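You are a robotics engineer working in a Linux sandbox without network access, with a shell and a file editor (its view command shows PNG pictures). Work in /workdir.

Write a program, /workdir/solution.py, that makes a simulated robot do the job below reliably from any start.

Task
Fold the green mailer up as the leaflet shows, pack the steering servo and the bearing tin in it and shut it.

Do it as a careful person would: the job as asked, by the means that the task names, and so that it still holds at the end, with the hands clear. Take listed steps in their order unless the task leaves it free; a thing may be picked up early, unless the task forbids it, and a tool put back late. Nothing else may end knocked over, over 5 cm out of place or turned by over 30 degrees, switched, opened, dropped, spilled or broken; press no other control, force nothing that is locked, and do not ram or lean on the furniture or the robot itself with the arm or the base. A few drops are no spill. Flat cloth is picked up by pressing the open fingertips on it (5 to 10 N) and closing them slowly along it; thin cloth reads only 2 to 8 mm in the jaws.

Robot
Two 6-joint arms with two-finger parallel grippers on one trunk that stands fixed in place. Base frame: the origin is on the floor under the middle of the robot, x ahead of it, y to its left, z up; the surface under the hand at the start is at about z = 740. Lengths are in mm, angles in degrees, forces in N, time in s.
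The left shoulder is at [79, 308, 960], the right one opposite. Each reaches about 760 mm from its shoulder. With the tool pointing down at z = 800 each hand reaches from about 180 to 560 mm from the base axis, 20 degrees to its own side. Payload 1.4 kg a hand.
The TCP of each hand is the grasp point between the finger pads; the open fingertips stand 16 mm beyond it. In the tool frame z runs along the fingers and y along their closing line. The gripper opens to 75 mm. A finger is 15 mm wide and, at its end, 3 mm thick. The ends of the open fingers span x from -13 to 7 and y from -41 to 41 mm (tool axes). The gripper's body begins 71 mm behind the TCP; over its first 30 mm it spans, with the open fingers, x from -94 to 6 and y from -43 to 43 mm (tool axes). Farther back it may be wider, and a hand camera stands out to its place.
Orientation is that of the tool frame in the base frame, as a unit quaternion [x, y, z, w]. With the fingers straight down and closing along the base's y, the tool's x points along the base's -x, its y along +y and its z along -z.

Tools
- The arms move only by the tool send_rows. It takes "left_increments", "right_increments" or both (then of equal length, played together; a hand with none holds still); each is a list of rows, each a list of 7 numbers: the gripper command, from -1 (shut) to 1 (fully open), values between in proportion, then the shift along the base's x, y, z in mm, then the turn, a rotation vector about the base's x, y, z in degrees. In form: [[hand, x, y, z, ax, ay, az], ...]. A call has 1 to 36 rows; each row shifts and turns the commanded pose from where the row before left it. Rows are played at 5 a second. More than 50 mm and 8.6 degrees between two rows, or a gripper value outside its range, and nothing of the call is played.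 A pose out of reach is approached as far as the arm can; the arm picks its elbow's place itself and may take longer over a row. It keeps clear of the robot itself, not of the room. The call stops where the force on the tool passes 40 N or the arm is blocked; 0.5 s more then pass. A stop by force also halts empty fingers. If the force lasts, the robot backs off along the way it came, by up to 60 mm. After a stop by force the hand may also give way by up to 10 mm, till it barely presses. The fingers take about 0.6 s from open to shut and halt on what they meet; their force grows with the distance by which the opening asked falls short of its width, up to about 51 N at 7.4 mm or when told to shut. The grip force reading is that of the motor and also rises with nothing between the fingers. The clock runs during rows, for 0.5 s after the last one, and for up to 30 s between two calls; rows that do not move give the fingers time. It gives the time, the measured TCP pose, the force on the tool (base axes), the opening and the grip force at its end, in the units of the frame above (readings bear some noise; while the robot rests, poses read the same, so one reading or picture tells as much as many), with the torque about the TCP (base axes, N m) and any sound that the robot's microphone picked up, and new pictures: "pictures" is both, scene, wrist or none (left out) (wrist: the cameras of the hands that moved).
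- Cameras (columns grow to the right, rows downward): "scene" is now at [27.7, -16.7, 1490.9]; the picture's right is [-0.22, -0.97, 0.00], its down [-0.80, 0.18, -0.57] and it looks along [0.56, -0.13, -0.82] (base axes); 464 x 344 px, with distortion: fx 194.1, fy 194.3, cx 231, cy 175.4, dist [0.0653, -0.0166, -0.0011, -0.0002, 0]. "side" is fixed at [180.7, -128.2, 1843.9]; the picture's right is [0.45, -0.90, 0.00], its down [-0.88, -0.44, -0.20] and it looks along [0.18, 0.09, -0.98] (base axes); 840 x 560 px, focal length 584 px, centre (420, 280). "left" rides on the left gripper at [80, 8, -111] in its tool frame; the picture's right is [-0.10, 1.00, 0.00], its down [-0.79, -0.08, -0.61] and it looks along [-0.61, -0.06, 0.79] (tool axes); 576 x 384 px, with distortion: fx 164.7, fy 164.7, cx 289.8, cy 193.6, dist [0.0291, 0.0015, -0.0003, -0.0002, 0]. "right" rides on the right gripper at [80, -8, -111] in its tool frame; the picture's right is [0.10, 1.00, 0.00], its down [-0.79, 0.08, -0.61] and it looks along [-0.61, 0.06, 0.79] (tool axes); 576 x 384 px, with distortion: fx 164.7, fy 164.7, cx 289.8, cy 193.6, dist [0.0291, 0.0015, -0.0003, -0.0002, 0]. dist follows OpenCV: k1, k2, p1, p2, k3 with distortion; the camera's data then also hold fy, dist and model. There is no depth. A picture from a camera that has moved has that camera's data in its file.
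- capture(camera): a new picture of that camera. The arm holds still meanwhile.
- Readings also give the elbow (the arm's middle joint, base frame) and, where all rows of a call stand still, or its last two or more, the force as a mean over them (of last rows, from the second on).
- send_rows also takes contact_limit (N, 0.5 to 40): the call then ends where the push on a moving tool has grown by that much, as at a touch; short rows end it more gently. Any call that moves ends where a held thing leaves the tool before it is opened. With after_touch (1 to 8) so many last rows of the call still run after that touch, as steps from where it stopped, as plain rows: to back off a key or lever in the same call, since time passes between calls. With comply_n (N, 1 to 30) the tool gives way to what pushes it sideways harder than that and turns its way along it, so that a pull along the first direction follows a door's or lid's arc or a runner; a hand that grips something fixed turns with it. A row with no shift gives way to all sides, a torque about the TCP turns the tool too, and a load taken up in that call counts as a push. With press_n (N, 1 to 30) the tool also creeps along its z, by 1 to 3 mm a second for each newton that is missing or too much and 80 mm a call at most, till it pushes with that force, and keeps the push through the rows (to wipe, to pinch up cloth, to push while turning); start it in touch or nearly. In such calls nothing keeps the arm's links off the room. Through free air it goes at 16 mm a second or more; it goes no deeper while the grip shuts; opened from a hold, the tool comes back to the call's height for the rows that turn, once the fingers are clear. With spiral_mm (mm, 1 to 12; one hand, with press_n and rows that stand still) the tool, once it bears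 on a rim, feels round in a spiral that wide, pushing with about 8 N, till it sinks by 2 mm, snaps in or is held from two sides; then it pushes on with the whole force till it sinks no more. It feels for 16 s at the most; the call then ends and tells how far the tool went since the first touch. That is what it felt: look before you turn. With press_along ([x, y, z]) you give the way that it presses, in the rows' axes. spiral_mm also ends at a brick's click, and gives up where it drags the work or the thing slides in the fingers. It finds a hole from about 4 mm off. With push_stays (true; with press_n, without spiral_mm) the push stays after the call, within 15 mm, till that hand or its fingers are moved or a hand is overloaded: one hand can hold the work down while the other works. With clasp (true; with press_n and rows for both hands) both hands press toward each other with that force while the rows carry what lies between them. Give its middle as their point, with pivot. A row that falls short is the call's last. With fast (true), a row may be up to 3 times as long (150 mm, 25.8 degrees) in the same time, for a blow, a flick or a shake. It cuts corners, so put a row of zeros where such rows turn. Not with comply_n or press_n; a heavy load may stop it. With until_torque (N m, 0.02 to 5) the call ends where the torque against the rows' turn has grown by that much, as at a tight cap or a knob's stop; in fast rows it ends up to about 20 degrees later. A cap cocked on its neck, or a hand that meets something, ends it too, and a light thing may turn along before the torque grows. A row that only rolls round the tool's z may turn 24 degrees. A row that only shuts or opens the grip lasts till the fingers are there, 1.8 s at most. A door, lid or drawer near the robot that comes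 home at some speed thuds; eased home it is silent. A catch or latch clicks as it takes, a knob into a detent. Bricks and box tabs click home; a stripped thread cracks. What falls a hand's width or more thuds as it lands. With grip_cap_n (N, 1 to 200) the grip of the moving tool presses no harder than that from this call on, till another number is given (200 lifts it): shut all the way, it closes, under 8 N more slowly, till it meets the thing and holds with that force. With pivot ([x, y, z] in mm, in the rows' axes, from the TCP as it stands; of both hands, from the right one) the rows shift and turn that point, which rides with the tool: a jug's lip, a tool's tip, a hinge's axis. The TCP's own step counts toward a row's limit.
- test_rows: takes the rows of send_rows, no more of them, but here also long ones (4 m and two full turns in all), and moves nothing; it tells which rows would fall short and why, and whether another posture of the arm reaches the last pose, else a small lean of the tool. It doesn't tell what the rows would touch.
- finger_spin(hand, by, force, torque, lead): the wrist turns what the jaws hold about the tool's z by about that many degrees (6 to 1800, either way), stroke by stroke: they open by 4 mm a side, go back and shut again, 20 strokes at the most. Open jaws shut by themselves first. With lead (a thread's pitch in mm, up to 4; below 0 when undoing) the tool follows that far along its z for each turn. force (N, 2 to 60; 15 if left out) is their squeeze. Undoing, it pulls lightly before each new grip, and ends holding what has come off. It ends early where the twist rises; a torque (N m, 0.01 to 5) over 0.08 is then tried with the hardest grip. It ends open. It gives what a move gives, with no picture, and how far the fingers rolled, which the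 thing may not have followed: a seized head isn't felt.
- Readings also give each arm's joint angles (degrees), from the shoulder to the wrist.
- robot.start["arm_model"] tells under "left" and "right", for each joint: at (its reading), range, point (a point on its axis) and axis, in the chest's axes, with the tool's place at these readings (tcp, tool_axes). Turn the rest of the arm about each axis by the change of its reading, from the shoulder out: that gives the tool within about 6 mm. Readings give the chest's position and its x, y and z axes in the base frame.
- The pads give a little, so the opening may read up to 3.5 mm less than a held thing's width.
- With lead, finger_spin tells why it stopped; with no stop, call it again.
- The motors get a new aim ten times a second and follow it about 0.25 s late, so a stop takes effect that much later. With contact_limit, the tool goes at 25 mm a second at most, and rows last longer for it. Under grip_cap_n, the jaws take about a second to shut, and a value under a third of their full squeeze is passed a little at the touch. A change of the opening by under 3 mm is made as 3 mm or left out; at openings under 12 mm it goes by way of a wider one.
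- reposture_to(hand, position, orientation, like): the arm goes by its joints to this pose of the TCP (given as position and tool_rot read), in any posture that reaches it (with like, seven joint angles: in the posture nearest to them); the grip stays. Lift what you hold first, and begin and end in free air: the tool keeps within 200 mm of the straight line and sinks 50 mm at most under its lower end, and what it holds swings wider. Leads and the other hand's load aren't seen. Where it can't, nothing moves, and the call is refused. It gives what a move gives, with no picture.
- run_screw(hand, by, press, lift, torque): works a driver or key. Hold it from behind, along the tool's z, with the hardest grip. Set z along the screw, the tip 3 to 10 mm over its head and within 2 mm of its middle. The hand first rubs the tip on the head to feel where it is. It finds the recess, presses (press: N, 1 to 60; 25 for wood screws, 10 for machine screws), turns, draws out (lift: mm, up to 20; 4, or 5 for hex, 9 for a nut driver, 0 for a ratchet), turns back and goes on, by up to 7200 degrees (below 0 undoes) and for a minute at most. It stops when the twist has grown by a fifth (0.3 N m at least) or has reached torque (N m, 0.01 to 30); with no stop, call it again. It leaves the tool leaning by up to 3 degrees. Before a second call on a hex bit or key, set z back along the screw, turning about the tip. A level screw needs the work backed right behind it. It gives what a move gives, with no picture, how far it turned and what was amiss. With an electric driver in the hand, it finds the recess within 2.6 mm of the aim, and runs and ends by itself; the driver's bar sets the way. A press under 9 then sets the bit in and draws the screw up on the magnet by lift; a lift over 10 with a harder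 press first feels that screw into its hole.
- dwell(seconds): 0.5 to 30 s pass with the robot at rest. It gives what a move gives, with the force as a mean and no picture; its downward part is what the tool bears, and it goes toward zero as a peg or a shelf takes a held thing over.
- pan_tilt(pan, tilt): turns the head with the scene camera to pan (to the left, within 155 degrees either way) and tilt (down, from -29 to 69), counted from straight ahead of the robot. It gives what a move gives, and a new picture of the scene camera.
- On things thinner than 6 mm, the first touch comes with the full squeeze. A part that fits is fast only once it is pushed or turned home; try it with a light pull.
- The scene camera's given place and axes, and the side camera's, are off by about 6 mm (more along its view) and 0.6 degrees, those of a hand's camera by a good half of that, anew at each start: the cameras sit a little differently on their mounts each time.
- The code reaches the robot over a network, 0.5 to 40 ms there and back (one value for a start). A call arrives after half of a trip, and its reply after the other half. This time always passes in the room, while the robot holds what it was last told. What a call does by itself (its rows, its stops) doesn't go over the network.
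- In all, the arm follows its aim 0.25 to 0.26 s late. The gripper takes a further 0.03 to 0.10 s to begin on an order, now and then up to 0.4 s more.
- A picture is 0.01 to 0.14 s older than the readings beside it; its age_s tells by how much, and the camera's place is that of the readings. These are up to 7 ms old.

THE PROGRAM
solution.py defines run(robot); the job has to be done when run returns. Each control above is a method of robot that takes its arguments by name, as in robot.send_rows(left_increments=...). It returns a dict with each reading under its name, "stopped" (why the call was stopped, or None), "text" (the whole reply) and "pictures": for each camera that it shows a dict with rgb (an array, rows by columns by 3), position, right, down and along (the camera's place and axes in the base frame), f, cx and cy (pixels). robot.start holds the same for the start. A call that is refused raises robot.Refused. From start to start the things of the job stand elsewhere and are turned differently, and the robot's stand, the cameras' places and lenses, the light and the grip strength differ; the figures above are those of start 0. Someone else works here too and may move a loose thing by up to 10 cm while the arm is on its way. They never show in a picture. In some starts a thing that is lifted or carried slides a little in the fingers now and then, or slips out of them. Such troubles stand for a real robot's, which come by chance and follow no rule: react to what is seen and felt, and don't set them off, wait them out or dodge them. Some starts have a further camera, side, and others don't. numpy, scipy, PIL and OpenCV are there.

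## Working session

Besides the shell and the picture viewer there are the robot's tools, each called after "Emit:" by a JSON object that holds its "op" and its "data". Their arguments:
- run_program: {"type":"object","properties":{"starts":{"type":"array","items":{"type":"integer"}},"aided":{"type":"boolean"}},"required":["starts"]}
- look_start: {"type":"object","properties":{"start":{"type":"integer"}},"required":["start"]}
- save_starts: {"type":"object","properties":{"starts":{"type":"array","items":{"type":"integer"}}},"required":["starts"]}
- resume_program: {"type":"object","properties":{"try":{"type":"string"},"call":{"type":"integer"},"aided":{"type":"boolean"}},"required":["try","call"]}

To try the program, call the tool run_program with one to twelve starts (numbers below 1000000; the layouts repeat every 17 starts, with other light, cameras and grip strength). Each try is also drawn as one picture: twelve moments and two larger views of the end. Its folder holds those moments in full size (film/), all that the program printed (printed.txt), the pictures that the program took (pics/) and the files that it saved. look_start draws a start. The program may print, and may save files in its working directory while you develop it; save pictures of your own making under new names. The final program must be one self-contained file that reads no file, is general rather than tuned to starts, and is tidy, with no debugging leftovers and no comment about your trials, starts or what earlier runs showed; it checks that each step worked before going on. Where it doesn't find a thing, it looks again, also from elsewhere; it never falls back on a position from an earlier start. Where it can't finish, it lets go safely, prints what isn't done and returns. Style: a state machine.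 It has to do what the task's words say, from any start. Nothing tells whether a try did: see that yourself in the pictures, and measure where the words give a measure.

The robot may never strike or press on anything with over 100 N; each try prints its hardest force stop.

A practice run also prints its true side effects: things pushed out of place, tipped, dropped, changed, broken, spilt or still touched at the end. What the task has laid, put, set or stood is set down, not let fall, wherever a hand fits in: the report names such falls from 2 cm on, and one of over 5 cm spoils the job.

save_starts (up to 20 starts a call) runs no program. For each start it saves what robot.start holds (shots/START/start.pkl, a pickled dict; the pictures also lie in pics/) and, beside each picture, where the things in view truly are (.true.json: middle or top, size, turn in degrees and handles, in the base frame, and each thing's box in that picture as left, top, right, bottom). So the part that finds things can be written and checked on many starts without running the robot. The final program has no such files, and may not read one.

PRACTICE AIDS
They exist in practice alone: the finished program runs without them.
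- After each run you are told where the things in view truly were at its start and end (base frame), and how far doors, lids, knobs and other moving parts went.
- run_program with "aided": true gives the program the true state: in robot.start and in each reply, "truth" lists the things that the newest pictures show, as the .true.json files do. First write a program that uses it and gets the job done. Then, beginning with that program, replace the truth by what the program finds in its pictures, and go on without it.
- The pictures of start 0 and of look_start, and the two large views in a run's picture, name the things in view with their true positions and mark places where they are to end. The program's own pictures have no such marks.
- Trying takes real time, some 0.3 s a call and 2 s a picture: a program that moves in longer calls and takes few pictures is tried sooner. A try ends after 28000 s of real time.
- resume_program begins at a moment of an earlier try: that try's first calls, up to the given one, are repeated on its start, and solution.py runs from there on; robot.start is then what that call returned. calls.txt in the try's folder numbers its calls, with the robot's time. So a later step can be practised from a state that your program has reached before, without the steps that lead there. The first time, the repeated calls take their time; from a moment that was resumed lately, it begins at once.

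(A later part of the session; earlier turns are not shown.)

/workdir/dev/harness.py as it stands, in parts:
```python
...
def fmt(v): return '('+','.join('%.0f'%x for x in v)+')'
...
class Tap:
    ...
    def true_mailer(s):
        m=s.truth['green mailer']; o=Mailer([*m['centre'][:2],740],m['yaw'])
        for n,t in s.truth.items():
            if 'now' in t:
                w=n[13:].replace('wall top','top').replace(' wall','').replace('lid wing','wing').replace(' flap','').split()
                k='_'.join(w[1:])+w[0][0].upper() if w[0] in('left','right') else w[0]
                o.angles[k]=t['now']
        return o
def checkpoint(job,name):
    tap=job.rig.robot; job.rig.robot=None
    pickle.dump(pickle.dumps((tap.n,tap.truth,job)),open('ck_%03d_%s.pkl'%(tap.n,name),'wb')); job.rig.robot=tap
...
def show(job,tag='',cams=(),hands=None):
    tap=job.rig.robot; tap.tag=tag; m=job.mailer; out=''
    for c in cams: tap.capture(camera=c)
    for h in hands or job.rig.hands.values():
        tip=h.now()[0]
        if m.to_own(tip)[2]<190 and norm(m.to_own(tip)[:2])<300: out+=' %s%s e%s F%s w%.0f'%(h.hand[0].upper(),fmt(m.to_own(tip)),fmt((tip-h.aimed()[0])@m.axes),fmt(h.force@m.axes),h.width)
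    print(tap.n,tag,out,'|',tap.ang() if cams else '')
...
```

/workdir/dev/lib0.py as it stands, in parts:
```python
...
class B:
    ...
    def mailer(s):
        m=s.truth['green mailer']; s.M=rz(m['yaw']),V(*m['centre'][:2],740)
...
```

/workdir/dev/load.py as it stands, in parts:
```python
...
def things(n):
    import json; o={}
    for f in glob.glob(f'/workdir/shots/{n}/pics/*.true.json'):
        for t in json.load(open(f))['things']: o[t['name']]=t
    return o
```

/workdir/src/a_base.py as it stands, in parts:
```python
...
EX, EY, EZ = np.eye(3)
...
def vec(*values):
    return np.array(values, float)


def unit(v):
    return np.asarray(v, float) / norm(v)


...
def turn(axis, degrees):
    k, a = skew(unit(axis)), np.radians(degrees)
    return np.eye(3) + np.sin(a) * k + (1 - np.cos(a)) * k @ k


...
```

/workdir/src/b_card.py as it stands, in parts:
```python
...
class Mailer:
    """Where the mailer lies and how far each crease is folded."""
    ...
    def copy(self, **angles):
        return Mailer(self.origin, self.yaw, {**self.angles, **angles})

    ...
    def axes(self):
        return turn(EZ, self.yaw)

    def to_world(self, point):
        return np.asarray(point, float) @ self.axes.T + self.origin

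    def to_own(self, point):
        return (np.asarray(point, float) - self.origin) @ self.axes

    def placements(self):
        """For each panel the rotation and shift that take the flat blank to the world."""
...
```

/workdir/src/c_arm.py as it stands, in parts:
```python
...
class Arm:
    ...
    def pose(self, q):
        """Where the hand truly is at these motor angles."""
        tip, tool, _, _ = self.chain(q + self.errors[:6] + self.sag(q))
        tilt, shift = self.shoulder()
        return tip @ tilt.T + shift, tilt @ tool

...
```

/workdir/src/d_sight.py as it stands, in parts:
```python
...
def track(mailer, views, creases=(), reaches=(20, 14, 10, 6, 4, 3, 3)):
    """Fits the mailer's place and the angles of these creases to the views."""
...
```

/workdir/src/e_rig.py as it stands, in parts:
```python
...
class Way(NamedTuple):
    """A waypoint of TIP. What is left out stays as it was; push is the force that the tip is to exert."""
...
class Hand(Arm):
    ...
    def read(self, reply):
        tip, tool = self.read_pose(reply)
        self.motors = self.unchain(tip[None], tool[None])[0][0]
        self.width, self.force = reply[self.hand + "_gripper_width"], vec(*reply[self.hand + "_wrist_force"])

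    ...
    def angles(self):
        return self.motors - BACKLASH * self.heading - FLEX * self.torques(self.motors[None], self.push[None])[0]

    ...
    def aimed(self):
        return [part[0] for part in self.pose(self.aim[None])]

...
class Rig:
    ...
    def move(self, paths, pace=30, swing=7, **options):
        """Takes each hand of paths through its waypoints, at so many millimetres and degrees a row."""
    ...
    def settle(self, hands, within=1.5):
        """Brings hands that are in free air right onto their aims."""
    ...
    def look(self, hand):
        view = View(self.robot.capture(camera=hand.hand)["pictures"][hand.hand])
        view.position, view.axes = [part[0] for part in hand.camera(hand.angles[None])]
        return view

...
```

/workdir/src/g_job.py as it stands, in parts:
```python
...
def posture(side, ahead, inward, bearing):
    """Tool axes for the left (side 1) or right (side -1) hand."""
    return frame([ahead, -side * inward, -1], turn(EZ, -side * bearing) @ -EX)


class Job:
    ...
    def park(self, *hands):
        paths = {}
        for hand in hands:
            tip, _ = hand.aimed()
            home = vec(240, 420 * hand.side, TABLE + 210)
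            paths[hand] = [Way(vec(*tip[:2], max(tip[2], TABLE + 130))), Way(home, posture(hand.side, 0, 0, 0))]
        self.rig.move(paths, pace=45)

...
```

```bash
cd /workdir && cat src/g_job.py dev/mk.py dev/harness.py dev/load.py dev/geo.py dev/plan.py dev/sheet.py dev/x3.py
```

```text
# ------------------------------------------------------------------ the job

TABLE = 740.0

# Where a hand looks at the blank from: ahead of, outward of and above its middle; the fingers'
# slope ahead and inward; the camera's bearing from the robot's side outward.
LOOKOUTS = [(-40, 60, 150, 0, 0, 30), (-20, -30, 80, 0.1, 0.3, 70), (-60, 120, 80, 0.1, 0.8, 90),
            (0, 130, 90, 0, 0.9, 0), (-70, 100, 100, 0.1, -0.3, -20), (-70, 0, 80, 0.8, 0.1, 30),
            (10, 40, 120, 0.3, -0.2, 110), (20, 120, 150, 0.6, 0.5, 120), (-30, 70, 70, 0.2, 0.2, 50)]


def posture(side, ahead, inward, bearing):
    """Tool axes for the left (side 1) or right (side -1) hand."""
    return frame([ahead, -side * inward, -1], turn(EZ, -side * bearing) @ -EX)


class Job:
    def __init__(self, robot):
        self.rig = Rig(robot)
        self.left, self.right = self.rig.hands.values()
        self.mailer = None

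    def park(self, *hands):
        paths = {}
        for hand in hands:
            tip, _ = hand.aimed()
            home = vec(240, 420 * hand.side, TABLE + 210)
            paths[hand] = [Way(vec(*tip[:2], max(tip[2], TABLE + 130))), Way(home, posture(hand.side, 0, 0, 0))]
        self.rig.move(paths, pace=45)

    def learn_arms(self):
        rig = self.rig
        self.park(self.left, self.right)
        scene = rig.survey()
        blank, score = find_blank(scene, TABLE)
        self.mailer, sightings = blank, []
        for hand in (self.left, self.right):
            count = 0
            for ahead, out, up, *lean in LOOKOUTS:
                spot = vec(np.clip(blank.origin[0], 330, 450) + ahead, blank.origin[1] + hand.side * out, TABLE + up)
                way = Way(spot, posture(hand.side, *lean), 75)
                if not hand.reaches([way], 10):
                    continue
                rig.move({hand: [way, Way(rows=2)]}, pace=45)
                view = rig.look(hand)
                view.position = blank.to_world(self.mailer.to_own(view.position))
                view.axes = blank.axes @ self.mailer.axes.T @ view.axes
                covariance = place_camera(blank, view, (28, 20, 14, 10, 6, 4, 3, 3))
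                if covariance is not None:
                    sightings.append((hand, hand.angles, view, covariance))
                    count += 1
                    if count == 2:
                        self.mailer, _ = calibrate((self.left, self.right), sightings, blank)
            self.park(hand)
        self.mailer, miss = calibrate((self.left, self.right), sightings, blank)
        print(len(sightings), miss, self.mailer.origin, self.mailer.yaw, self.left.errors, self.right.errors)


"""mk.py exp.py [run checkpoint-call]: builds solution.py from src + harness + experiment"""
import sys,glob,pickle,base64,zlib
pre='RES=None\n'
if len(sys.argv)>2:
    f=glob.glob('/workdir/runs/%s*/ck_%03d_*'%(sys.argv[2].zfill(3),int(sys.argv[3])))[0]; print(f)
    pre='RES=%r\n'%base64.b64encode(zlib.compress(pickle.load(open(f,'rb'))))
src=''.join(open(f).read() for f in sorted(glob.glob('/workdir/src/*.py')) if 'z_run' not in f)
open('/workdir/solution.py','w').write(src+pre+open('/workdir/dev/harness.py').read()+open('/workdir/dev/'+sys.argv[1]).read())
# ---- dev harness
import pickle,base64,zlib,traceback,time as _time
np.set_printoptions(precision=1,suppress=True,linewidth=170)
def fmt(v): return '('+','.join('%.0f'%x for x in v)+')'
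def short(n): return ''.join({'right':'R','left':'L','wall':'','lid':'lid','flap':''}.get(w,w) for w in n[13:].split())
class Tap:
    def __init__(s,robot):
        s.r=robot; s.start=robot.start; s.Refused=robot.Refused; s.n=0; s.log=[]; s.truth={}; s.tag=''; s.eat(robot.start,'start')
    def eat(s,r,name):
        for x in r.get('truth') or []: s.truth[x['name']]=x
        for p in r.get('pictures',{}).values(): pass
        s.log.append(dict(n=s.n,tag=s.tag,name=name,r=r))
    def __getattr__(s,name):
        if name.startswith('__'): raise AttributeError(name)
        def f(**k):
            r=getattr(s.r,name)(**k); s.n+=1; s.eat(r,name); return r
        return f
    def ang(s):
        m=s.truth.get('green mailer')
        return ' '.join('%s=%.0f'%(short(n),t['now']) for n,t in s.truth.items() if 'now' in t and abs(t['now'])>.7)+(' M%s %.0f t%.0f'%(fmt(m['centre']),m['yaw'],m['tilt']) if m else '')
    def true_mailer(s):
        m=s.truth['green mailer']; o=Mailer([*m['centre'][:2],740],m['yaw'])
        for n,t in s.truth.items():
            if 'now' in t:
                w=n[13:].replace('wall top','top').replace(' wall','').replace('lid wing','wing').replace(' flap','').split()
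                k='_'.join(w[1:])+w[0][0].upper() if w[0] in('left','right') else w[0]
                o.angles[k]=t['now']
        return o
def checkpoint(job,name):
    tap=job.rig.robot; job.rig.robot=None
    pickle.dump(pickle.dumps((tap.n,tap.truth,job)),open('ck_%03d_%s.pkl'%(tap.n,name),'wb')); job.rig.robot=tap
class _U(pickle.Unpickler):
    def find_class(s,mod,name): return globals()[name] if name in('Job','Rig','Hand','Mailer','View','Way','Thing') else super().find_class(mod,name)
def show(job,tag='',cams=(),hands=None):
    tap=job.rig.robot; tap.tag=tag; m=job.mailer; out=''
    for c in cams: tap.capture(camera=c)
    for h in hands or job.rig.hands.values():
        tip=h.now()[0]
        if m.to_own(tip)[2]<190 and norm(m.to_own(tip)[:2])<300: out+=' %s%s e%s F%s w%.0f'%(h.hand[0].upper(),fmt(m.to_own(tip)),fmt((tip-h.aimed()[0])@m.axes),fmt(h.force@m.axes),h.width)
    print(tap.n,tag,out,'|',tap.ang() if cams else '')
def run(robot):
    import io,sys,types
    tap=Tap(robot)
    try:
        mod=types.ModuleType('sol'); sys.modules['sol']=mod
        for c in (Job,Rig,Hand,Mailer,View,Way)+((Thing,) if 'Thing' in globals() else ()): c.__module__='sol'; setattr(mod,c.__name__,c)
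        if RES:
            tap.n,tap.truth,job=_U(io.BytesIO(zlib.decompress(base64.b64decode(RES)))).load(); job.rig.robot=tap; tap.log[0]['n']=tap.n
        else: job=Job(tap)
        experiment(job)
    except Exception: traceback.print_exc(file=sys.stdout)
    finally: pickle.dump(tap.log,open('log.pkl','wb'))
import glob,pickle,sys,time
for f in sorted(glob.glob('/workdir/src/*.py')): exec(compile(open(f).read(),f,'exec'))
np.set_printoptions(precision=1,suppress=True,linewidth=170)
def shot(n): return pickle.load(open(f'/workdir/shots/{n}/start.pkl','rb'))
def things(n):
    import json; o={}
    for f in glob.glob(f'/workdir/shots/{n}/pics/*.true.json'):
        for t in json.load(open(f))['things']: o[t['name']]=t
    return o
# dev-only geometry: hand shape, clearances
from scipy.spatial import cKDTree
def finger_pts(sgn,opening):
    o=[]
    for h in np.r_[0:24:4,24:66:7]:
        th=np.interp(h,[0,20,40,62],[3,7,13,22]); x0=np.interp(h,[0,45,62],[-6,-49,-87]); x1=np.interp(h,[0,20],[6,9])
        for x in np.linspace(x0,x1,max(3,int((x1-x0)/8))):
            for y in(0,th): o.append((x,sgn*(opening/2+y),-h))
    return np.array(o)
def boxpts(lo,hi,p=14):
    g=np.stack(np.meshgrid(*[np.linspace(a,b,max(2,int((b-a)/p)+1)) for a,b in zip(lo,hi)]),-1).reshape(-1,3)
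    return g[((g==lo)|(g==hi)).any(1)]
BODY=np.vstack([boxpts((-93,-45,-100),(7,45,-70)),[(-43+29*np.cos(a),29*np.sin(a),-h) for a in np.arange(0,6.28,.52) for h in range(100,170,16)],boxpts((66,-22,-158),(108,22,-114)),boxpts((-10,-10,-150),(66,10,-135))])
def hand_pts(tip,tool,opening):
    P=np.vstack([finger_pts(1,opening),finger_pts(-1,opening),BODY]); return P@tool.T+tip,-P[:,2]
def arm_spheres(A,tip,tool):
    q,room=A.unchain(tip[None],tool[None]); P=A.chain(q)[2][0]
    C=[P[5],P[4],P[3],(P[3]+P[4])/2]+[P[2]+(P[3]-P[2])*t for t in np.arange(0,1,.15)]
    return np.array(C),np.array([32,36,40,36]+[45]*7),q[0],room[0]
def cloud(A,tip,tool,opening):
    C,r,q,room=arm_spheres(A,tip,tool); P,_=hand_pts(tip,tool,opening)
    return np.vstack([P,C]),np.r_[np.zeros(len(P)),r],room
def pair_gap(a,b):
    n=11; d=cKDTree(a[0][:-n]).query(b[0][:-n])[0].min()
    d=min(d,(norm(a[0][-n:,None]-b[0],axis=2)-a[1][-n:,None]-b[1]).min(),(norm(b[0][-n:,None]-a[0],axis=2)-b[1][-n:,None]-a[1]).min()); return d
def body_gap(a,X=170,Z0=870,Z1=895):
    P,r=a[:2]; u=P[:,0]-X; v=np.maximum(P[:,2]-Z1,Z0-P[:,2])
    return (np.hypot(np.maximum(u,0),np.maximum(v,0))+np.minimum(np.maximum(u,v),0)-r).min()
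def poly_dist(P,outline):
    o=np.array(outline,float); a=o; b=np.roll(o,-1,0); d=b-a; p=P[:,None,:2]
    t=np.clip(((p-a)*d).sum(2)/(d*d).sum(1),0,1); e=norm(p-a-t[...,None]*d,axis=2).min(1)
    ins=(((a[:,1]>p[...,1])!=(b[:,1]>p[...,1]))&(p[...,0]<a[:,0]+(p[...,1]-a[:,1])*d[:,0]/(d[:,1]+1e-12))).sum(1)%2==1
    return np.hypot(np.where(ins,0,e),np.maximum(abs(P[:,2]-1.5)-1.5,0))
def card_gaps(m,P,r=0):
    return {n:(poly_dist((P-t)@R,PANELS[n][3])-r).min() for n,(R,t) in m.placements().items()}
exec(open('/workdir/dev/load.py').read()); exec(open('/workdir/dev/geo.py').read())
S0=shot(15); ARMS={1:Arm('left',S0),-1:Arm('right',S0)}
def lean(m,side,ahead,inward,bearing):
    return turn(EZ,m.yaw+90)@posture(side,np.tan(np.radians(ahead)),np.tan(np.radians(inward)),bearing)
def rate(m,side,tip,tool,opening,touch=(),other=None,hmin=14):
    A=ARMS[side]; c=cloud(A,tip,tool,opening); P,h=hand_pts(tip,tool,opening); h=np.r_[h,np.full(11,300)]
    o={'room':c[2],'body':body_gap(c),'table':((c[0][:,2]-c[1]-740)[h>25]).min()}
    if other is not None: o['other']=pair_gap(c,other)
    for n,(R,t) in m.placements().items():
        if all(abs(m.angles[k])<1 for k in lineage(n)): continue
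        d=poly_dist((c[0]-t)@R,PANELS[n][3])-c[1]
        o[n]=d[h>hmin].min() if n in touch else d.min()
    return o
def brief(o,k=5): return ' '.join('%s %.0f'%(n,v) for n,v in o.items() if n in('room','other') or v<(40 if n=='body' else 22))
"""sheet.py run cam idx,idx.. [x0 y0 x1 y1 scale cols gamma]"""
import sys,glob,pickle,cv2,numpy as np
d=glob.glob('/workdir/runs/%03d_*'%int(sys.argv[1]))[0]
L=pickle.load(open(d+'/log.pkl','rb'))
a=sys.argv[4:]
L={l.get('n',i):l for i,l in enumerate(L)}
ims=[]
for it in sys.argv[3].split(','):
  rng=range(int(it.split('-')[0]),int(it.split('-')[-1])+1)
  for i in rng:
    for cam in sys.argv[2].split(','):
        p=L[i]['r'].get('pictures',{}).get(cam) if i in L else None
        if p is None: continue
        im=p['rgb'][...,::-1]
        if a: x0,y0,x1,y1=map(int,a[:4]); im=im[y0:y1,x0:x1]
        s=float(a[4]) if len(a)>4 else 1
        g=float(a[6]) if len(a)>6 else .7
        im=cv2.resize((255*(im/255.)**g).astype('uint8'),None,fx=s,fy=s,interpolation=cv2.INTER_CUBIC if s>=1 else cv2.INTER_AREA)
        cv2.putText(im,f"{i} {cam[0]} {L[i]['tag']}",(4,16),0,.55,(0,0,255),2); ims.append(im)
n=int(a[5]) if len(a)>5 else 3
H=max(i.shape[0] for i in ims); W=max(i.shape[1] for i in ims)
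ims=[np.pad(i,((0,H-i.shape[0]),(0,W-i.shape[1]),(0,0))) for i in ims]
ims+=[0*ims[0]]*(-len(ims)%n)
cv2.imwrite('/workdir/tmp/a.png',np.vstack([np.hstack(ims[i:i+n]) for i in range(0,len(ims),n)]))
def experiment(job):
    rig=job.rig; m=job.mailer; L,R=job.left,job.right; tap=rig.robot
    def truetip(h):
        v=rig.look(h); p0,a0=v.position.copy(),v.axes.copy(); c=place_camera(job.mailer,v,(14,10,6,4,3,3))
        tip=h.now()[0]; T=v.axes@a0.T; t=v.position+T@(tip-p0)
        print('      true tip',job.mailer.to_own(t),'rot',to_rotvec(T)@m.axes,c is not None,tap.ang())
    for h,lean in ((L,(0,0,40)),(L,(.1,.7,0)),(R,(.1,.7,90))):
        tool=posture(h.side,*lean); p=m.to_world([-70*h.side,-20,3])
        rig.move({h:[Way(p+80*EZ,tool,0),Way(p+10*EZ,rows=5),Way(rows=2)]}); rig.settle([h]); show(job,'settled'); truetip(h)
        rig.move({h:[Way(p)]},pace=4)
        for f in(5,12,25):
            rig.move({h:[Way(push=vec(0,0,-f)),Way(rows=2)]}); show(job,str(f)); truetip(h)
        rig.move({h:[Way(push=vec(0,0,0)),Way(p+80*EZ)]}); job.park(h)
    p=m.to_world([-40,0,3]); tool=posture(1,0,.3,40)
    rig.move({L:[Way(p+80*EZ,tool,0),Way(p+10*EZ,rows=5),Way(p,rows=3),Way(push=vec(0,0,-15)),Way(rows=2)]}); show(job,'press')
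    for i in range(1,5):
        rig.move({L:[Way(p+m.axes@vec(-15*i,0,0)),Way(rows=2)]},pace=5); show(job,'drag',['left'])
    for i in range(3,-2,-1):
        rig.move({L:[Way(p+m.axes@vec(-15*i,0,0)),Way(rows=2)]},pace=5); show(job,'drag',['left'])
    rig.move({L:[Way(push=vec(0,0,-32)),Way(rows=2)]}); show(job,'press')
    p=m.to_world([120,0,3]); tool=posture(-1,0,.5,40)
    rig.move({R:[Way(p+80*EZ,tool,0),Way(p+10*EZ,rows=5),Way(p,rows=3),Way(push=vec(0,0,-6)),Way(rows=2)]}); show(job,'press')
    for i in range(1,6):
        rig.move({R:[Way(p+m.axes@vec(12*i,0,0)),Way(rows=2)]},pace=5); show(job,'rub',['right'],[R])
```

View /workdir/start0/pics/000_scene.png

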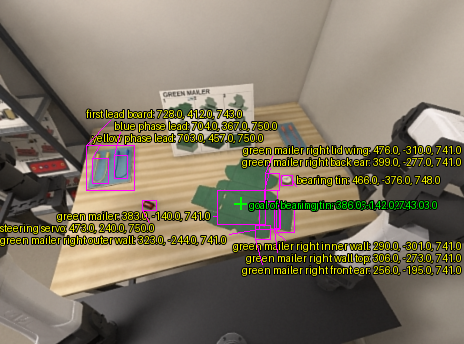

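View /workdir/start0/pics/000_side.png

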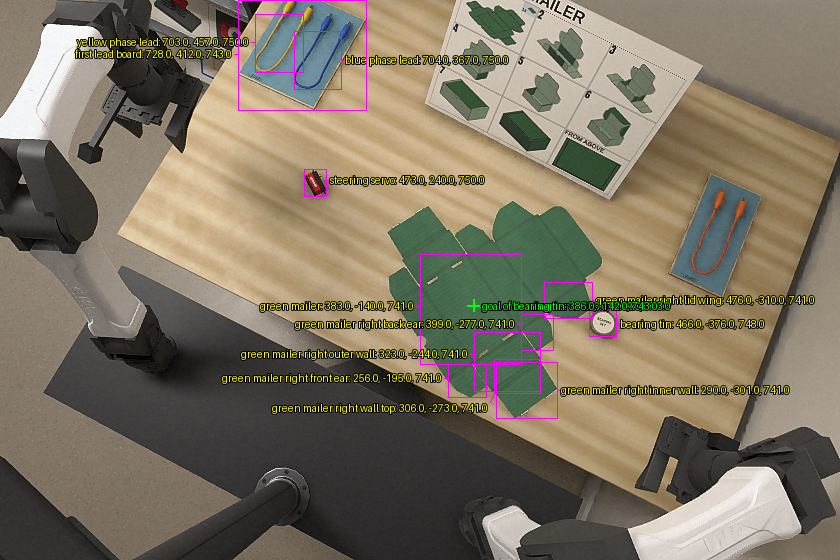

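```bash
cd /workdir && cat > tmp/lay.py <<'E'
exec(open('/workdir/dev/load.py').read())
for n in range(17):
    T=things(n); m=T['green mailer']
    print(n,'M',np.round(m['centre'][:2]),round(m['yaw']),' | '.join('%s %s y%.0f'%(k,np.round(t.get('centre',t.get('top'))[:2]),t.get('yaw',0)) for k,t in T.items() if 'mailer' not in k and ('servo' in k or 'tin' in k or 'leaflet' in k)))
print([k for k in T])
for k,t in T.items():
    if 'now' not in t: print(t)
E
python3 tmp/lay.py
```

```text
0 M [ 383. -140.] -120 steering servo [473. 240.] y-125 | bearing tin [ 466. -376.] y-86
1 M [347. -81.] -75 steering servo [400. 230.] y-81 | bearing tin [ 402. -412.] y-112
2 M [443. 142.] -102 steering servo [431. 402.] y-120 | bearing tin [ 463. -229.] y-66
3 M [306.  51.] -63 steering servo [428. 345.] y-89 | bearing tin [ 385. -256.] y-71
4 M [408. -49.] -134 steering servo [515. 274.] y-80 | bearing tin [ 532. -377.] y-70
5 M [265.  93.] -96 steering servo [334. 384.] y-64 | bearing tin [ 353. -258.] y-113
6 M [451. -69.] -84 steering servo [493. 266.] y-95 | bearing tin [ 521. -368.] y-95
7 M [460. 140.] -36 steering servo [474. 420.] y-112 | bearing tin [ 490. -228.] y-78
8 M [ 407. -181.] -108 steering servo [484. 186.] y-83 | bearing tin [ 458. -413.] y-96
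9 M [479.  57.] -84 steering servo [495. 320.] y-89 | bearing tin [ 527. -296.] y-124
10 M [ 473. -131.] -64 steering servo [536. 174.] y-95 | bearing tin [ 562. -459.] y-107
11 M [440. 125.] -70 steering servo [480. 342.] y-82 | bearing tin [ 436. -275.] y-84
12 M [471.   0.] -78 steering servo [559. 279.] y-104 | bearing tin [ 525. -394.] y-75
13 M [279.  63.] -78 steering servo [380. 336.] y-76 | bearing tin [ 379. -312.] y-120
14 M [299.  -6.] -118 steering servo [337. 376.] y-106 | bearing tin [ 358. -277.] y-97
15 M [364. -44.] -73 steering servo [481. 223.] y-75 | bearing tin [ 467. -410.] y-74
16 M [246. -22.] -122 steering servo [349. 315.] y-114 | bearing tin [ 337. -327.] y-58
['green mailer', 'steering servo', 'green mailer inside', 'bearing tin', 'green mailer right lid wing', 'green mailer left inner wall', 'green mailer lid', 'green mailer left wall top', 'green mailer tuck flap', 'green mailer right back ear', 'green mailer left outer wall', 'green mailer back wall', 'green mailer left front ear', 'green mailer left back ear', 'green mailer left lid wing', 'green mailer right outer wall']
{'name': 'green mailer', 'centre': [246.0, -22.0, 741.0], 'size': [181.0, 108.0, 3.0], 'yaw': -122.0, 'tilt': 0, 'foot_top_z': [740.0, 743.0], 'box': [48, -13, 218, 118]}
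{'name': 'steering servo', 'centre': [349.0, 315.0, 750.0], 'size': [54.0, 32.0, 20.0], 'yaw': -114.0, 'tilt': 0, 'foot_top_z': [740.0, 760.0], 'box': [353, 87, 391, 115]}
{'name': 'green mailer inside', 'top': [249.0, -24.0, 743.0], 'size': [137.0, 81.0], 'yaw': -122.0}
{'name': 'bearing tin', 'centre': [337.0, -327.0, 748.0], 'size': [47.0, 47.0, 16.0], 'yaw': -58.0, 'tilt': 0, 'foot_top_z': [740.0, 756.0], 'box': [-18, 119, 37, 150]}
```

```bash
cd /workdir && cat > dev/x4.py <<'E'
def experiment(job):
    rig=job.rig; L,R=job.left,job.right; tap=rig.robot
    def drag(h,own,goal,N,lean=(0,0,0)):
        m=job.mailer
        tool0=posture(h.side,*lean); dy=goal.yaw-m.yaw
        tool0=turn(EZ,-dy/2)@tool0
        p=m.to_world([*own,3]); q=goal.to_world([*own,3])
        rig.move({h:[Way(p+80*EZ,tool0,75),Way(p+8*EZ,rows=5),Way(rows=2)]}); rig.settle([h])
        d=unit(q-p)
        rig.move({h:[Way(p,rows=2),Way(push=vec(0,0,-N)),Way(rows=1)]}); show(job,'press',[h.hand])
        share=norm(q-p)/np.hypot(norm(q-p),0.65*dy)
        rig.move({h:[Way(push=vec(0,0,-N)+0.55*N*d*share),Way(q,turn(EZ,dy)@tool0),Way(rows=2)]},pace=12,swing=4); show(job,'dragged',[h.hand])
        rig.move({h:[Way(push=vec(0,0,0),rows=6),Way(q+100*EZ),Way(rows=2)]}); 
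        job.mailer=goal
        v=rig.look(h); job.mailer=track(goal,[v]); show(job,'up',[h.hand]); print('   goal',goal.origin,goal.yaw,'tracked',job.mailer.origin,job.mailer.yaw)
    z=job.mailer.origin[2]
    drag(R,(0,10),Mailer([330,20,z],-105),10)
    drag(R,(0,10),Mailer([370,-60,z],-80),15)
    drag(R,(0,10),Mailer([350,-20,z],-100),7)
    drag(R,(0,10),Mailer([360,0,z],-100),12)
    job.park(R)
    checkpoint(job,'placed')
E
python3 dev/mk.py x4.py 12 40
```

```text
/workdir/runs/012_start15/ck_040_cal.pkl
```

Emit:
{"op": "resume_program", "data": {"try": "012_start15", "call": 40, "aided": true}}

```text
start 15: the program ran to its end; ended at 124 s after 49 calls; force stops 0; side effects: none; picture: runs/015_start15/film.png
truly, at the start (base frame, mm): green mailer middle [364.0, -44.0, 741.0], turned -73.0 degrees; steering servo middle [481.0, 223.0, 750.0], turned -75.0 degrees; green mailer inside top [367.0, -43.0, 743.0], turned -73.0 degrees; bearing tin middle [467.0, -410.0, 748.0], turned -74.0 degrees; green mailer left outer wall middle [328.0, 71.0, 741.0], turned to -0.0 degrees (shut 90.0, open 0.0); green mailer left wall top middle [318.0, 102.0, 741.0], turned to 0.0 degrees (shut 90.0, open 0.0); green mailer left inner wall middle [308.0, 133.0, 741.0], turned to 0.0 degrees (shut 90.0, open 0.0); green mailer left back ear middle [409.0, 86.0, 741.0], turned to 0.0 degrees (shut 90.0, open 0.0); green mailer left front ear middle [252.0, 37.0, 741.0], turned to -0.0 degrees (shut 90.0, open 0.0); green mailer back wall middle [443.0, -19.0, 741.0], turned to -0.0 degrees (shut 90.0, open 0.0); green mailer front wall middle [284.0, -69.0, 741.0], turned to 0.0 degrees (shut 90.0, open 0.0); green mailer left lid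 wing middle [492.0, 102.0, 741.0], turned to 0.0 degrees (shut 90.0, open 0.0); green mailer lid middle [521.0, 5.0, 741.0], turned to -0.0 degrees (shut 90.0, open 0.0); green mailer right outer wall middle [400.0, -159.0, 741.0], turned to -0.0 degrees (shut 90.0, open 0.0); green mailer right back ear middle [475.0, -126.0, 741.0], turned to 0.0 degrees (shut 90.0, open 0.0); green mailer right front ear middle [318.0, -175.0, 741.0], turned to -0.0 degrees (shut 90.0, open 0.0)
truly, at the end (base frame, mm): green mailer middle [368.0, -26.0, 742.0], turned -76.0 degrees; steering servo middle [481.0, 223.0, 750.0], turned -75.0 degrees; green mailer inside top [372.0, -25.0, 743.0], turned -76.0 degrees; bearing tin middle [467.0, -410.0, 748.0], turned -74.0 degrees; green mailer right inner wall middle [414.0, -206.0, 742.0], turned to 0.0 degrees (shut 90.0, open 0.0); green mailer right front ear middle [316.0, -154.0, 742.0], turned to 0.0 degrees (shut 90.0, open 0.0); green mailer left inner wall middle [323.0, 154.0, 742.0], turned to -0.0 degrees (shut 90.0, open 0.0); green mailer right wall top middle [406.0, -175.0, 742.0], turned to -0.0 degrees (shut 90.0, open 0.0); green mailer left wall top middle [331.0, 122.0, 742.0], turned to 0.0 degrees (shut 90.0, open 0.0); green mailer right outer wall middle [398.0, -143.0, 742.0], turned to 0.1 degrees (shut 90.0, open 0.0); green mailer left outer wall middle [339.0, 91.0, 742.0], turned to 0.0 degrees (shut 90.0, open 0.0); green mailer left front ear middle [262.0, 61.0, 742.0], turned to 0.0 degrees (shut 90.0, open 0.0); green mailer left back ear middle [421.0, 102.0, 742.0], turned to 0.0 degrees (shut 90.0, open 0.0); green mailer front wall middle [288.0, -47.0, 742.0], turned to 0.2 degrees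 (shut 90.0, open 0.0); green mailer right back ear middle [475.0, -114.0, 742.0], turned to 0.3 degrees (shut 90.0, open 0.0)
truly, parts that move: green mailer left outer wall turns from 90 (shut) to 0 (open) degrees: -0 at the start, -0 to 0.7 on the way, 0 at the end; green mailer left wall top turns from 90 (shut) to 0 (open) degrees: 0 at the start, 0 to 0 on the way, 0 at the end; green mailer left inner wall turns from 90 (shut) to 0 (open) degrees: 0 at the start, 0 to 0 on the way, -0 at the end; green mailer left back ear turns from 90 (shut) to 0 (open) degrees: 0 at the start, 0 to 0 on the way, 0 at the end; green mailer left front ear turns from 90 (shut) to 0 (open) degrees: -0 at the start, -0 to -0 on the way, 0 at the end; green mailer back wall turns from 90 (shut) to 0 (open) degrees: -0 at the start, -0 to 0.1 on the way, 0 at the end; green mailer front wall turns from 90 (shut) to 0 (open) degrees: 0 at the start, 0 to 0.2 on the way, 0.2 at the end; green mailer left lid wing turns from 90 (shut) to 0 (open) degrees: 0 at the start, 0 to 0 on the way, 0 at the end
46 press  R(-0,7,1) e(-0,-2,-2) F(2,-3,12) w75 |  M(364,-44,741) -73 t0
48 dragged  R(-61,-5,2) e(-0,-6,-1) F(4,3,11) w75 |  M(354,-5,741) -75 t0
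51 up  R(-11,-11,100) e(3,-2,-3) F(0,-1,-3) w75 |  M(354,-5,742) -76 t0
   goal [330.   20.  740.4] -105.0 tracked [347.7   2.7 740.4] -93.10686619159465
57 press  R(-1,9,1) e(-1,-1,-2) F(5,-1,15) w75 |  M(354,-4,741) -76 t0
59 dragged  R(65,33,1) e(5,-2,-2) F(-7,0,12) w75 |  M(364,-54,741) -72 t0
62 up  R(21,18,101) e(5,-0,-2) F(1,-0,-2) w75 |  M(364,-55,742) -72 t0
   goal [370.  -60.  740.4] -80.0 tracked [356.7 -48.5 740.4] -71.63045443493986
70 press  R(-1,11,2) e(-1,2,-1) F(2,-3,7) w75 |  M(364,-55,741) -72 t0
72 dragged  R(-22,2,3) e(2,-9,0) F(2,3,8) w75 |  M(365,-43,741) -73 t0
75 up  R(-2,7,101) e(-0,1,-2) F(-1,0,-2) w75 |  M(366,-43,742) -73 t0
   goal [350.  -20.  740.4] -100.0 tracked [353.2 -23.9 740.4] -93.10914160071763
83 press  R(-1,11,1) e(-2,2,-2) F(4,-3,12) w75 |  M(366,-43,741) -73 t0
85 dragged  R(-22,14,2) e(0,-1,-1) F(8,-3,10) w75 |  M(368,-27,741) -76 t0
88 up  R(-20,5,100) e(1,0,-3) F(2,-1,-2) w75 |  M(368,-26,742) -76 t0
   goal [360.    0.  740.4] -100.0 tracked [362.2 -21.7 740.4] -96.3934001371577
```

```bash
cd /workdir
cat > src/h_fold.py <<'E'
class Work(Job):
    pass
E
rm src/h_fold.py
cat > dev/lib1.py <<'E'
def lean(self, hand, ahead, inward, bearing):
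    return turn(EZ, self.mailer.yaw + 90) @ posture(hand.side, np.tan(np.radians(ahead)), np.tan(np.radians(inward)), bearing)
def press_down(self, spots, force, opening=0):
    rig = self.rig
    rig.move({h: [Way(p + 70 * EZ, tool, opening)] for h, (p, tool) in spots.items()}, pace=45)
    rig.move({h: [Way(p + 8 * EZ, rows=4), Way(rows=1)] for h, (p, tool) in spots.items()})
    rig.settle(list(spots), 2.5)
    rig.move({h: [Way(p, rows=2), Way(push=-force * EZ), Way(rows=1)] for h, (p, tool) in spots.items()})
def lift_off(self, *hands, height=80):
    self.rig.move({h: [Way(push=np.zeros(3), rows=4), Way(h.aimed()[0] + 10 * EZ, rows=2), Way(h.aimed()[0] + height * EZ)] for h in hands})
def drag(self, spots, goal, force=9):
    m = self.mailer
    press_down(self, spots, force)
    rows = int(max(norm(goal.origin - m.origin) / 10, abs(goal.yaw - m.yaw) / 4)) + 2
    poses = [Mailer(m.origin + s * (goal.origin - m.origin), m.yaw + s * (goal.yaw - m.yaw)) for s in np.linspace(0, 1, rows)]
    paths = {}
    for h, (p, tool) in spots.items():
        line = [pose.to_world(m.to_own(p)) for pose in poses]
        paths[h] = [Way(b, push=force * (0.55 * unit(b - a) - EZ), rows=1) for a, b in zip(line, line[1:])]
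        paths[h].insert(0, Way(push=paths[h][0].push, rows=2))
    self.rig.move(paths)
    show(self,'dragged',['left'])
    lift_off(self, *spots)
    self.mailer = Mailer(goal.origin, goal.yaw, m.angles)
def refit(self, hands, creases=(), tag=''):
    views=[self.rig.look(h) for h in hands]
    old=self.mailer; self.mailer=m=track(old,views,creases); t=self.rig.robot.true_mailer()
    print('  fit',tag,'moved',fmt(m.origin-old.origin),'%.1f'%(m.yaw-old.yaw),'err',fmt(m.origin-t.origin),'%.1f'%(m.yaw-t.yaw),' '.join('%s %.0f>%.1f(%.1f)'%(c,old.angles[c],m.angles[c],t.angles[c]) for c in creases))
def on(self, panel, x, y, z=0, **angles):
    rot, shift = self.mailer.copy(**angles).placements()[panel]
    return rot @ vec(x, y, z) + shift
E
sed -i "s#open('/workdir/dev/harness.py').read()+#open('/workdir/dev/harness.py').read()+open('/workdir/dev/lib1.py').read()+#" dev/mk.py
cat > dev/x5.py <<'E'
def experiment(job):
    rig=job.rig; L,R=job.left,job.right; tap=rig.robot
    z=job.mailer.origin[2]; m=job.mailer
    drag(job,{R:(m.to_world([0,0,3]),posture(-1,0,.3,30))},Mailer([330,-10,z],m.yaw))
    refit(job,[R]); m=job.mailer
    rig.move({R:[Way(R.aimed()[0]-100*EY)]})
    mid=(-90-m.yaw)/2
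    drag(job,{h:(m.origin+turn(EZ,-mid)@vec(0,100*h.side,3),posture(h.side,.1,.5,20)) for h in (L,R)},Mailer(m.origin,-90))
    refit(job,[L,R]); m=job.mailer
    checkpoint(job,'placed')
    press_down(job,{L:(m.to_world([-20,15,3]),lean(job,L,0,30,30))},28); show(job,'hold',['left'])
    tool=lean(job,R,20,25,0); d=-m.axes[:,0]
    f=tool[:,1]*np.sign(tool[:,1]@d)*37.5
    p=m.to_world([74.5,235,0])+f
    rig.move({R:[Way(p+60*EZ-12*d,tool,75)]}); rig.move({R:[Way(p+8*EZ-12*d,rows=4),Way(rows=1)]}); rig.settle([R]); show(job,'above',['right'],[R])
    rig.move({R:[Way(p-12*d,rows=2),Way(push=vec(0,0,-2)),Way(p,push=vec(0,0,-2)+d,rows=4),Way(push=4.5*d,rows=3),Way(rows=1)]}); show(job,'edge',['right'],[R])
    for a0,a1 in((0,6),(6,16),(16,30),(30,50)):
        rig.move({R:[Way(on(job,'tuck',74.5,235,0,back=a)+f,push=4.5*d+1.5*EZ,rows=1) for a in np.linspace(a0,a1,5)[1:]]}); show(job,'lift%d'%a1,['right','scene'],[R])
    rig.move({R:[Way(on(job,'tuck',74.5,235,0,back=a)+f,push=3*d,rows=1) for a in np.linspace(50,20,8)[1:]]}); show(job,'down',['right'],[R])
    rig.move({R:[Way(push=0*d,rows=2),Way(R.aimed()[0]-100*d)]}); show(job,'out',['right','left'],[R])
    job.mailer=m.copy(back=18); refit(job,[L,R],['back','lid'])
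    checkpoint(job,'cracked')
E
python3 dev/mk.py x5.py 12 40
```

```text
/workdir/runs/012_start15/ck_040_cal.pkl
```

Emit:
{"op": "resume_program", "data": {"try": "012_start15", "call": 40, "aided": true}}

```text
start 15: the program ran to its end; ended at 117 s after 56 calls; force stops 0; side effects: px mailer is still touched; picture: runs/016_start15/film.png
truly, at the start (base frame, mm): green mailer middle [364.0, -44.0, 741.0], turned -73.0 degrees; steering servo middle [481.0, 223.0, 750.0], turned -75.0 degrees; green mailer inside top [367.0, -43.0, 743.0], turned -73.0 degrees; bearing tin middle [467.0, -410.0, 748.0], turned -74.0 degrees; green mailer left outer wall middle [328.0, 71.0, 741.0], turned to -0.0 degrees (shut 90.0, open 0.0); green mailer left wall top middle [318.0, 102.0, 741.0], turned to 0.0 degrees (shut 90.0, open 0.0); green mailer left inner wall middle [308.0, 133.0, 741.0], turned to 0.0 degrees (shut 90.0, open 0.0); green mailer left back ear middle [409.0, 86.0, 741.0], turned to 0.0 degrees (shut 90.0, open 0.0); green mailer left front ear middle [252.0, 37.0, 741.0], turned to -0.0 degrees (shut 90.0, open 0.0); green mailer back wall middle [443.0, -19.0, 741.0], turned to -0.0 degrees (shut 90.0, open 0.0); green mailer front wall middle [284.0, -69.0, 741.0], turned to 0.0 degrees (shut 90.0, open 0.0); green mailer left lid wing middle [492.0, 102.0, 741.0], turned to 0.0 degrees (shut 90.0, open 0.0); green mailer lid middle [521.0, 5.0, 741.0], turned to -0.0 degrees (shut 90.0, open 0.0); green mailer right outer wall middle [400.0, -159.0, 741.0], turned to -0.0 degrees (shut 90.0, open 0.0); green mailer right back ear middle [475.0, -126.0, 741.0], turned to 0.0 degrees (shut 90.0, open 0.0);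 green mailer right front ear middle [318.0, -175.0, 741.0], turned to -0.0 degrees (shut 90.0, open 0.0)
truly, at the end (base frame, mm): green mailer middle [340.0, -28.0, 741.0], turned -86.0 degrees; steering servo middle [481.0, 223.0, 750.0], turned -75.0 degrees; green mailer inside top [344.0, -28.0, 743.0], turned -86.0 degrees; bearing tin middle [467.0, -410.0, 748.0], turned -74.0 degrees; green mailer back wall middle [424.0, -23.0, 742.0], turned to 0.5 degrees (shut 90.0, open 0.0); green mailer left outer wall middle [332.0, 92.0, 741.0], turned to 0.0 degrees (shut 90.0, open 0.0); green mailer left back ear middle [415.0, 88.0, 742.0], turned to 0.1 degrees (shut 90.0, open 0.0); green mailer front wall middle [257.0, -34.0, 742.0], turned to 0.1 degrees (shut 90.0, open 0.0); green mailer right lid wing middle [512.0, -119.0, 742.0], turned to 0.2 degrees (shut 90.0, open 0.0); green mailer left wall top middle [330.0, 125.0, 742.0], turned to 0.1 degrees (shut 90.0, open 0.0); green mailer left front ear middle [251.0, 77.0, 742.0], turned to 0.1 degrees (shut 90.0, open 0.0); green mailer lid middle [505.0, -18.0, 742.0], turned to -0.6 degrees (shut 90.0, open 0.0); green mailer right outer wall middle [348.0, -149.0, 741.0], turned to 0.0 degrees (shut 90.0, open 0.0); green mailer left inner wall middle [328.0, 157.0, 742.0], turned to -0.0 degrees (shut 90.0, open 0.0); green mailer right back ear middle [429.0, -134.0, 742.0], turned to 0.1 degrees (shut 90.0, open 0.0); green mailer left lid wing middle [499.0, 83.0, 742.0], turned to 0.2 degrees (shut 90.0, open 0.0)
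truly, parts that move: green mailer left outer wall turns from 90 (shut) to 0 (open) degrees: -0 at the start, -0 to -0 on the way, 0 at the end; green mailer left wall top turns from 90 (shut) to 0 (open) degrees: 0 at the start, 0 to 0.1 on the way, 0.1 at the end; green mailer left inner wall turns from 90 (shut) to 0 (open) degrees: 0 at the start, 0 to 0 on the way, -0 at the end; green mailer left back ear turns from 90 (shut) to 0 (open) degrees: 0 at the start, 0 to 0.1 on the way, 0.1 at the end; green mailer left front ear turns from 90 (shut) to 0 (open) degrees: -0 at the start, -0 to 0.1 on the way, 0.1 at the end; green mailer back wall turns from 90 (shut) to 0 (open) degrees: -0 at the start, -0 to 3.1 on the way, 0.5 at the end; green mailer front wall turns from 90 (shut) to 0 (open) degrees: 0 at the start, 0 to 0.1 on the way, 0.1 at the end; green mailer left lid wing turns from 90 (shut) to 0 (open) degrees: 0 at the start, 0 to 0.2 on the way, 0.2 at the end
48 dragged  R(-35,-17,3) e(1,-0,-0) F(3,6,11) w0 |  M(343,-25,741) -74 t0
  fit  moved (5,-10,0) -1.2 err (-7,5,0) 0.3 
58 dragged  L(-93,38,4) e(-2,-4,1) F(-3,-6,7) w0 R(89,-45,3) e(-2,-3,0) F(2,5,9) w0 |  M(340,-28,741) -86 t0
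  fit  moved (-1,-4,0) 3.8 err (-6,4,0) -0.2 
67 hold  L(-20,13,0) e(-0,-2,-3) F(-1,0,29) w0 R(94,-20,82) e(0,-0,-1) F(1,0,-2) w0 |  M(340,-28,741) -86 t0
75 above  R(53,233,24) e(-0,-0,1) F(2,-6,0) w75 |  M(340,-28,741) -86 t0
77 edge  R(39,234,17) e(-2,-1,2) F(5,-4,1) w75 |  M(340,-28,741) -86 t0
80 lift6  R(39,234,31) e(-1,0,-4) F(4,-1,-4) w75 | back=3 lid=2 M(340,-28,741) -86 t0
83 lift16  R(21,226,71) e(-20,-2,5) F(-2,5,-0) w75 |  M(340,-28,741) -86 t0
86 lift30  R(17,213,116) e(-24,1,10) F(-3,8,0) w75 |  M(340,-28,741) -86 t0
89 lift50  R(18,172,166) e(-22,1,11) F(-1,5,1) w75 |  M(340,-28,741) -86 t0
91 down  R(24,218,85) e(-16,-7,7) F(1,-7,-2) w75 |  M(340,-28,741) -86 t0
94 out  R(142,223,73) e(2,-1,-5) F(-0,7,-0) w75 |  M(340,-28,741) -86 t0
  fit  moved (-5,0,0) -0.2 err (-11,4,0) -0.4 back 18>-1.4(0.5) lid 0>4.4(-0.6)
```

```bash
cd /workdir && tail -n 22 runs/014_start15/printed.txt; cat runs/012_start15/printed.txt | head -5; python3 dev/sheet.py 16 right 74,76,79,82 188 130 388 290 3 2 0.7; cat dev/e3.py dev/e4.py; cat runs/009_start15/printed.txt | cut -c1-170 | head -40
```

```text
      true tip [ 68.9 -20.1   6.7] rot [ 0.4  0.  -0.1] True  M(363,-44,741) -73 t0
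77 12  R(68,-23,2) e(-3,-2,0) F(0,-1,16) w0 | 
      true tip [ 69.  -20.1   6.7] rot [ 0.7 -0.  -0.1] True  M(363,-44,741) -73 t0
79 25  R(66,-32,-4) e(-4,-10,-6) F(0,0,24) w0 | 
      true tip [ 68.9 -20.1   6.5] rot [ 2.4 -0.3 -0.2] True  M(363,-44,741) -73 t0
83 press  L(-42,-2,1) e(-2,-2,-2) F(-0,2,17) w0 | 
85 drag  L(-42,-2,1) e(13,-2,-2) F(5,0,11) w0 |  M(363,-44,741) -73 t0
87 drag  L(-47,-2,2) e(23,-2,-1) F(5,0,8) w0 |  M(363,-42,741) -73 t0
89 drag  L(-60,2,1) e(25,2,-2) F(6,1,8) w0 |  M(362,-33,741) -73 t0
91 drag  L(-75,4,2) e(25,4,-1) F(5,2,8) w0 |  M(360,-22,741) -73 t0
93 drag  L(-74,5,2) e(11,5,-1) F(-2,-0,12) w0 |  M(360,-22,741) -73 t0
95 drag  L(-72,5,1) e(-2,5,-2) F(-3,0,16) w0 |  M(360,-22,741) -73 t0
97 drag  L(-72,4,1) e(-17,4,-2) F(-4,1,17) w0 |  M(360,-22,741) -73 t0
99 drag  L(-71,3,1) e(-31,3,-2) F(-6,1,18) w0 |  M(360,-22,741) -73 t0
101 drag  L(-70,3,0) e(-45,3,-3) F(-7,1,19) w0 |  M(360,-22,741) -73 t0
102 press  L(-76,1,-6) e(-51,1,-9) F(-3,4,34) w0 | 
103 press  L(-76,1,-6) e(-51,1,-9) F(-3,4,33) w0 R(119,-3,2) e(-1,-2,-1) F(2,2,10) w0 | 
105 rub  R(122,-4,3) e(-10,-4,-0) F(-3,-2,4) w0 |  M(360,-22,741) -73 t0
107 rub  R(131,-8,3) e(-13,-8,-0) F(-3,-4,5) w0 |  M(360,-22,741) -73 t0
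109 rub  R(142,-10,3) e(-14,-10,-0) F(-3,-4,4) w0 |  M(360,-22,741) -73 t0
111 rub  R(154,-11,3) e(-14,-11,0) F(-3,-3,3) w0 |  M(360,-22,741) -73 t0
113 rub  R(165,-12,3) e(-15,-11,0) F(-4,-3,4) w0 |  M(360,-22,741) -73 t0
18 0.8224809475793294 [357.  -40.4 740.4] -72.47648113101948 [ -0.5  -0.4  -0.1  -1.3  -0.3  -1.6   0.1   0.4  -0.2 -12.9   1.4  -1.4   0.1  -0.4  -1.6  -2.6  -2.3   0.   -0.3   0.1] [-0.2 -0.6  0.8  6.5 -1.7  0.6  0.1  0.5 -0.3 25.   0.3 -5.8 -0.  -0.6  3.   0.5 -2.6 -0.1 -0.2 -0. ]
 M(364,-44,741) -73 t0
41 above  L(-3,-5,15) e(-3,-5,2) F(1,1,1) w0 | 
45 settled  L(-1,-0,11) e(-1,-0,-2) F(2,1,-2) w0 | 
46 touch  L(-1,-2,2) e(-1,-2,-1) F(0,1,2) w0 | 
def run(robot):
    b=B(robot); T=b.T
    try:
        b.mailer()
        RR=frame([-.7,0.0,-.7],[0,-1,0])
        lo=V(-3,39,16) if RR[2,1]<0 else V(-3,-39,16)
        for x,z,d in [(125,30,0),(125,30,0),(125,30,25),(125,30,25),(100,10,0),(100,10,25),(100,-10,0),(105,-25,0)]:
            b.go('push',step=10,right=[T((190,0,25),RR,1,lo),T((125,0,30),RR,1,lo),T((x,0,z),RR,1,lo)],pictures='wrist'); b.angles()
            if d: b.note(robot.dwell(seconds=d),'dwell'); b.cap('right'); b.angles()
            b.quiet=1;b.go('back',step=10,right=[T((125,0,40),RR,1,lo),T((215,0,30),RR,1,lo)],pictures='wrist'); b.angles();b.quiet=0
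        b.note(robot.dwell(seconds=30),'dwell'); b.cap('right'); b.angles()
    finally: b.save()
def run(robot):
    b=B(robot); T=b.T
    rng=np.random.default_rng(int(robot.start['left_position'][0]))
    try:
        b.mailer(); b.quiet=1
        b.go('park',left=[([250,450,950],DOWN)],right=[([250,-450,950],DOWN)])
        for h,s in(('left',1),('right',-1)):
            n=0
            while n<22:
                z=unit([rng.uniform(-.1,.6),rng.uniform(-.7,.3)*s,-1]); a=rng.uniform(-40,100)*-s
                R=frame(z,rz(a)@V(-1,0,0)); p=b.M[1]+V(rng.uniform(-90,40),rng.uniform(-40,170)*s,rng.uniform(60,170))
                q,e,m=ARM[h].ik(p,R)
                if e>.1 or m<10: continue
                b.go('cal',**{h:[(p,R,rng.choice([-1,1])),(None,None,None,2)]},pictures='wrist'); n+=1
            b.go('park',**{h:[([250,450*s,950],DOWN,1)]})
        b.cap('scene')
        c=robot.start['pictures']['side']['position']; print(c)
        if c[2]<1760:
          b.quiet=0
          for R in (frame([1,.3,0],[0,0,-1]),frame([1,.3,0],[0,-1,0])):
            p=V(480,-90,1300)
            b.go('shape',right=[(p,R,1),(None,None,None,2)]); b.cap('side','scene')
            b.go('shape',right=[(p,R,-1,4)]); b.cap('side')
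    finally: b.save()
34 push r tip (107,-3,49) e (9,-3,-8) F (5,4,-1) w75 
   ang {'riinwa': 114.0, 'riwato': 8.9, 'riouwa': 4.8} M [371.0, -52.0, 741.0] -72.0 0
   ang {'riinwa': 59.9, 'riwato': 1.4, 'riouwa': 0.9} M [371.0, -52.0, 741.0] -72.0 0
36 push r tip (107,-3,49) e (9,-3,-8) F (4,5,-1) w75 
   ang {'riinwa': 114.0, 'riwato': 8.6, 'riouwa': 5.4} M [371.0, -52.0, 741.0] -72.0 0
   ang {'riinwa': 61.8, 'riwato': 1.4, 'riouwa': 0.9} M [371.0, -53.0, 741.0] -72.0 0
38 push r tip (107,-5,48) e (10,-4,-10) F (5,5,-2) w75 
   ang {'riinwa': 115.7, 'riwato': 8.4, 'riouwa': 4.5} M [371.0, -53.0, 741.0] -72.0 0
   ang {'riinwa': 117.3, 'riwato': 8.5, 'riouwa': 4.7} M [371.0, -53.0, 741.0] -72.0 0
   ang {'riinwa': 69.1, 'riwato': 1.4, 'riouwa': 0.9} M [371.0, -53.0, 741.0] -72.0 0
42 push r tip (108,-5,48) e (10,-4,-9) F (4,5,-2) w75 
   ang {'riinwa': 115.8, 'riwato': 7.3, 'riouwa': 4.9} M [371.0, -53.0, 741.0] -72.0 0
   ang {'riinwa': 117.1, 'riwato': 7.4, 'riouwa': 5.1} M [372.0, -53.0, 741.0] -72.0 0
   ang {'riinwa': 69.1, 'riwato': 1.4, 'riouwa': 1.0} M [372.0, -53.0, 741.0] -72.0 0
46 push r tip (85,-4,32) e (12,-3,-5) F (4,4,0) w75 
   ang {'riinwa': 154.7, 'riwato': 13.3} M [372.0, -53.0, 741.0] -72.0 0
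   ang {'riinwa': 80.6, 'riwato': 1.4, 'riouwa': 0.6} M [372.0, -53.0, 741.0] -72.0 0
48 push r tip (86,-4,32) e (13,-4,-5) F (5,4,1) w75 
   ang {'riinwa': 154.7, 'riwato': 13.0} M [372.0, -53.0, 741.0] -72.0 0
   ang {'riinwa': 154.6, 'riwato': 13.2} M [372.0, -54.0, 741.0] -72.0 0
   ang {'riinwa': 92.6, 'riwato': 1.5} M [372.0, -54.0, 741.0] -72.0 0
52 push r tip (88,-1,26) e (15,-1,9) F (4,2,4) w75 
   ang {'riinwa': 154.4, 'riwato': 20.9} M [372.0, -54.0, 741.0] -72.0 0
   ang {'riinwa': 92.8, 'riwato': 7.4} M [372.0, -54.0, 741.0] -72.0 0
54 push r tip (92,1,22) e (14,1,20) F (4,-2,8) w75 
   ang {'riinwa': 154.2, 'riwato': 25.7} M [372.0, -54.0, 741.0] -72.0 0
   ang {'riinwa': 92.8, 'riwato': 10.0} M [372.0, -54.0, 741.0] -72.0 0
   ang {'riinwa': 92.8, 'riwato': 9.9} M [372.0, -54.0, 741.0] -72.0 0
```

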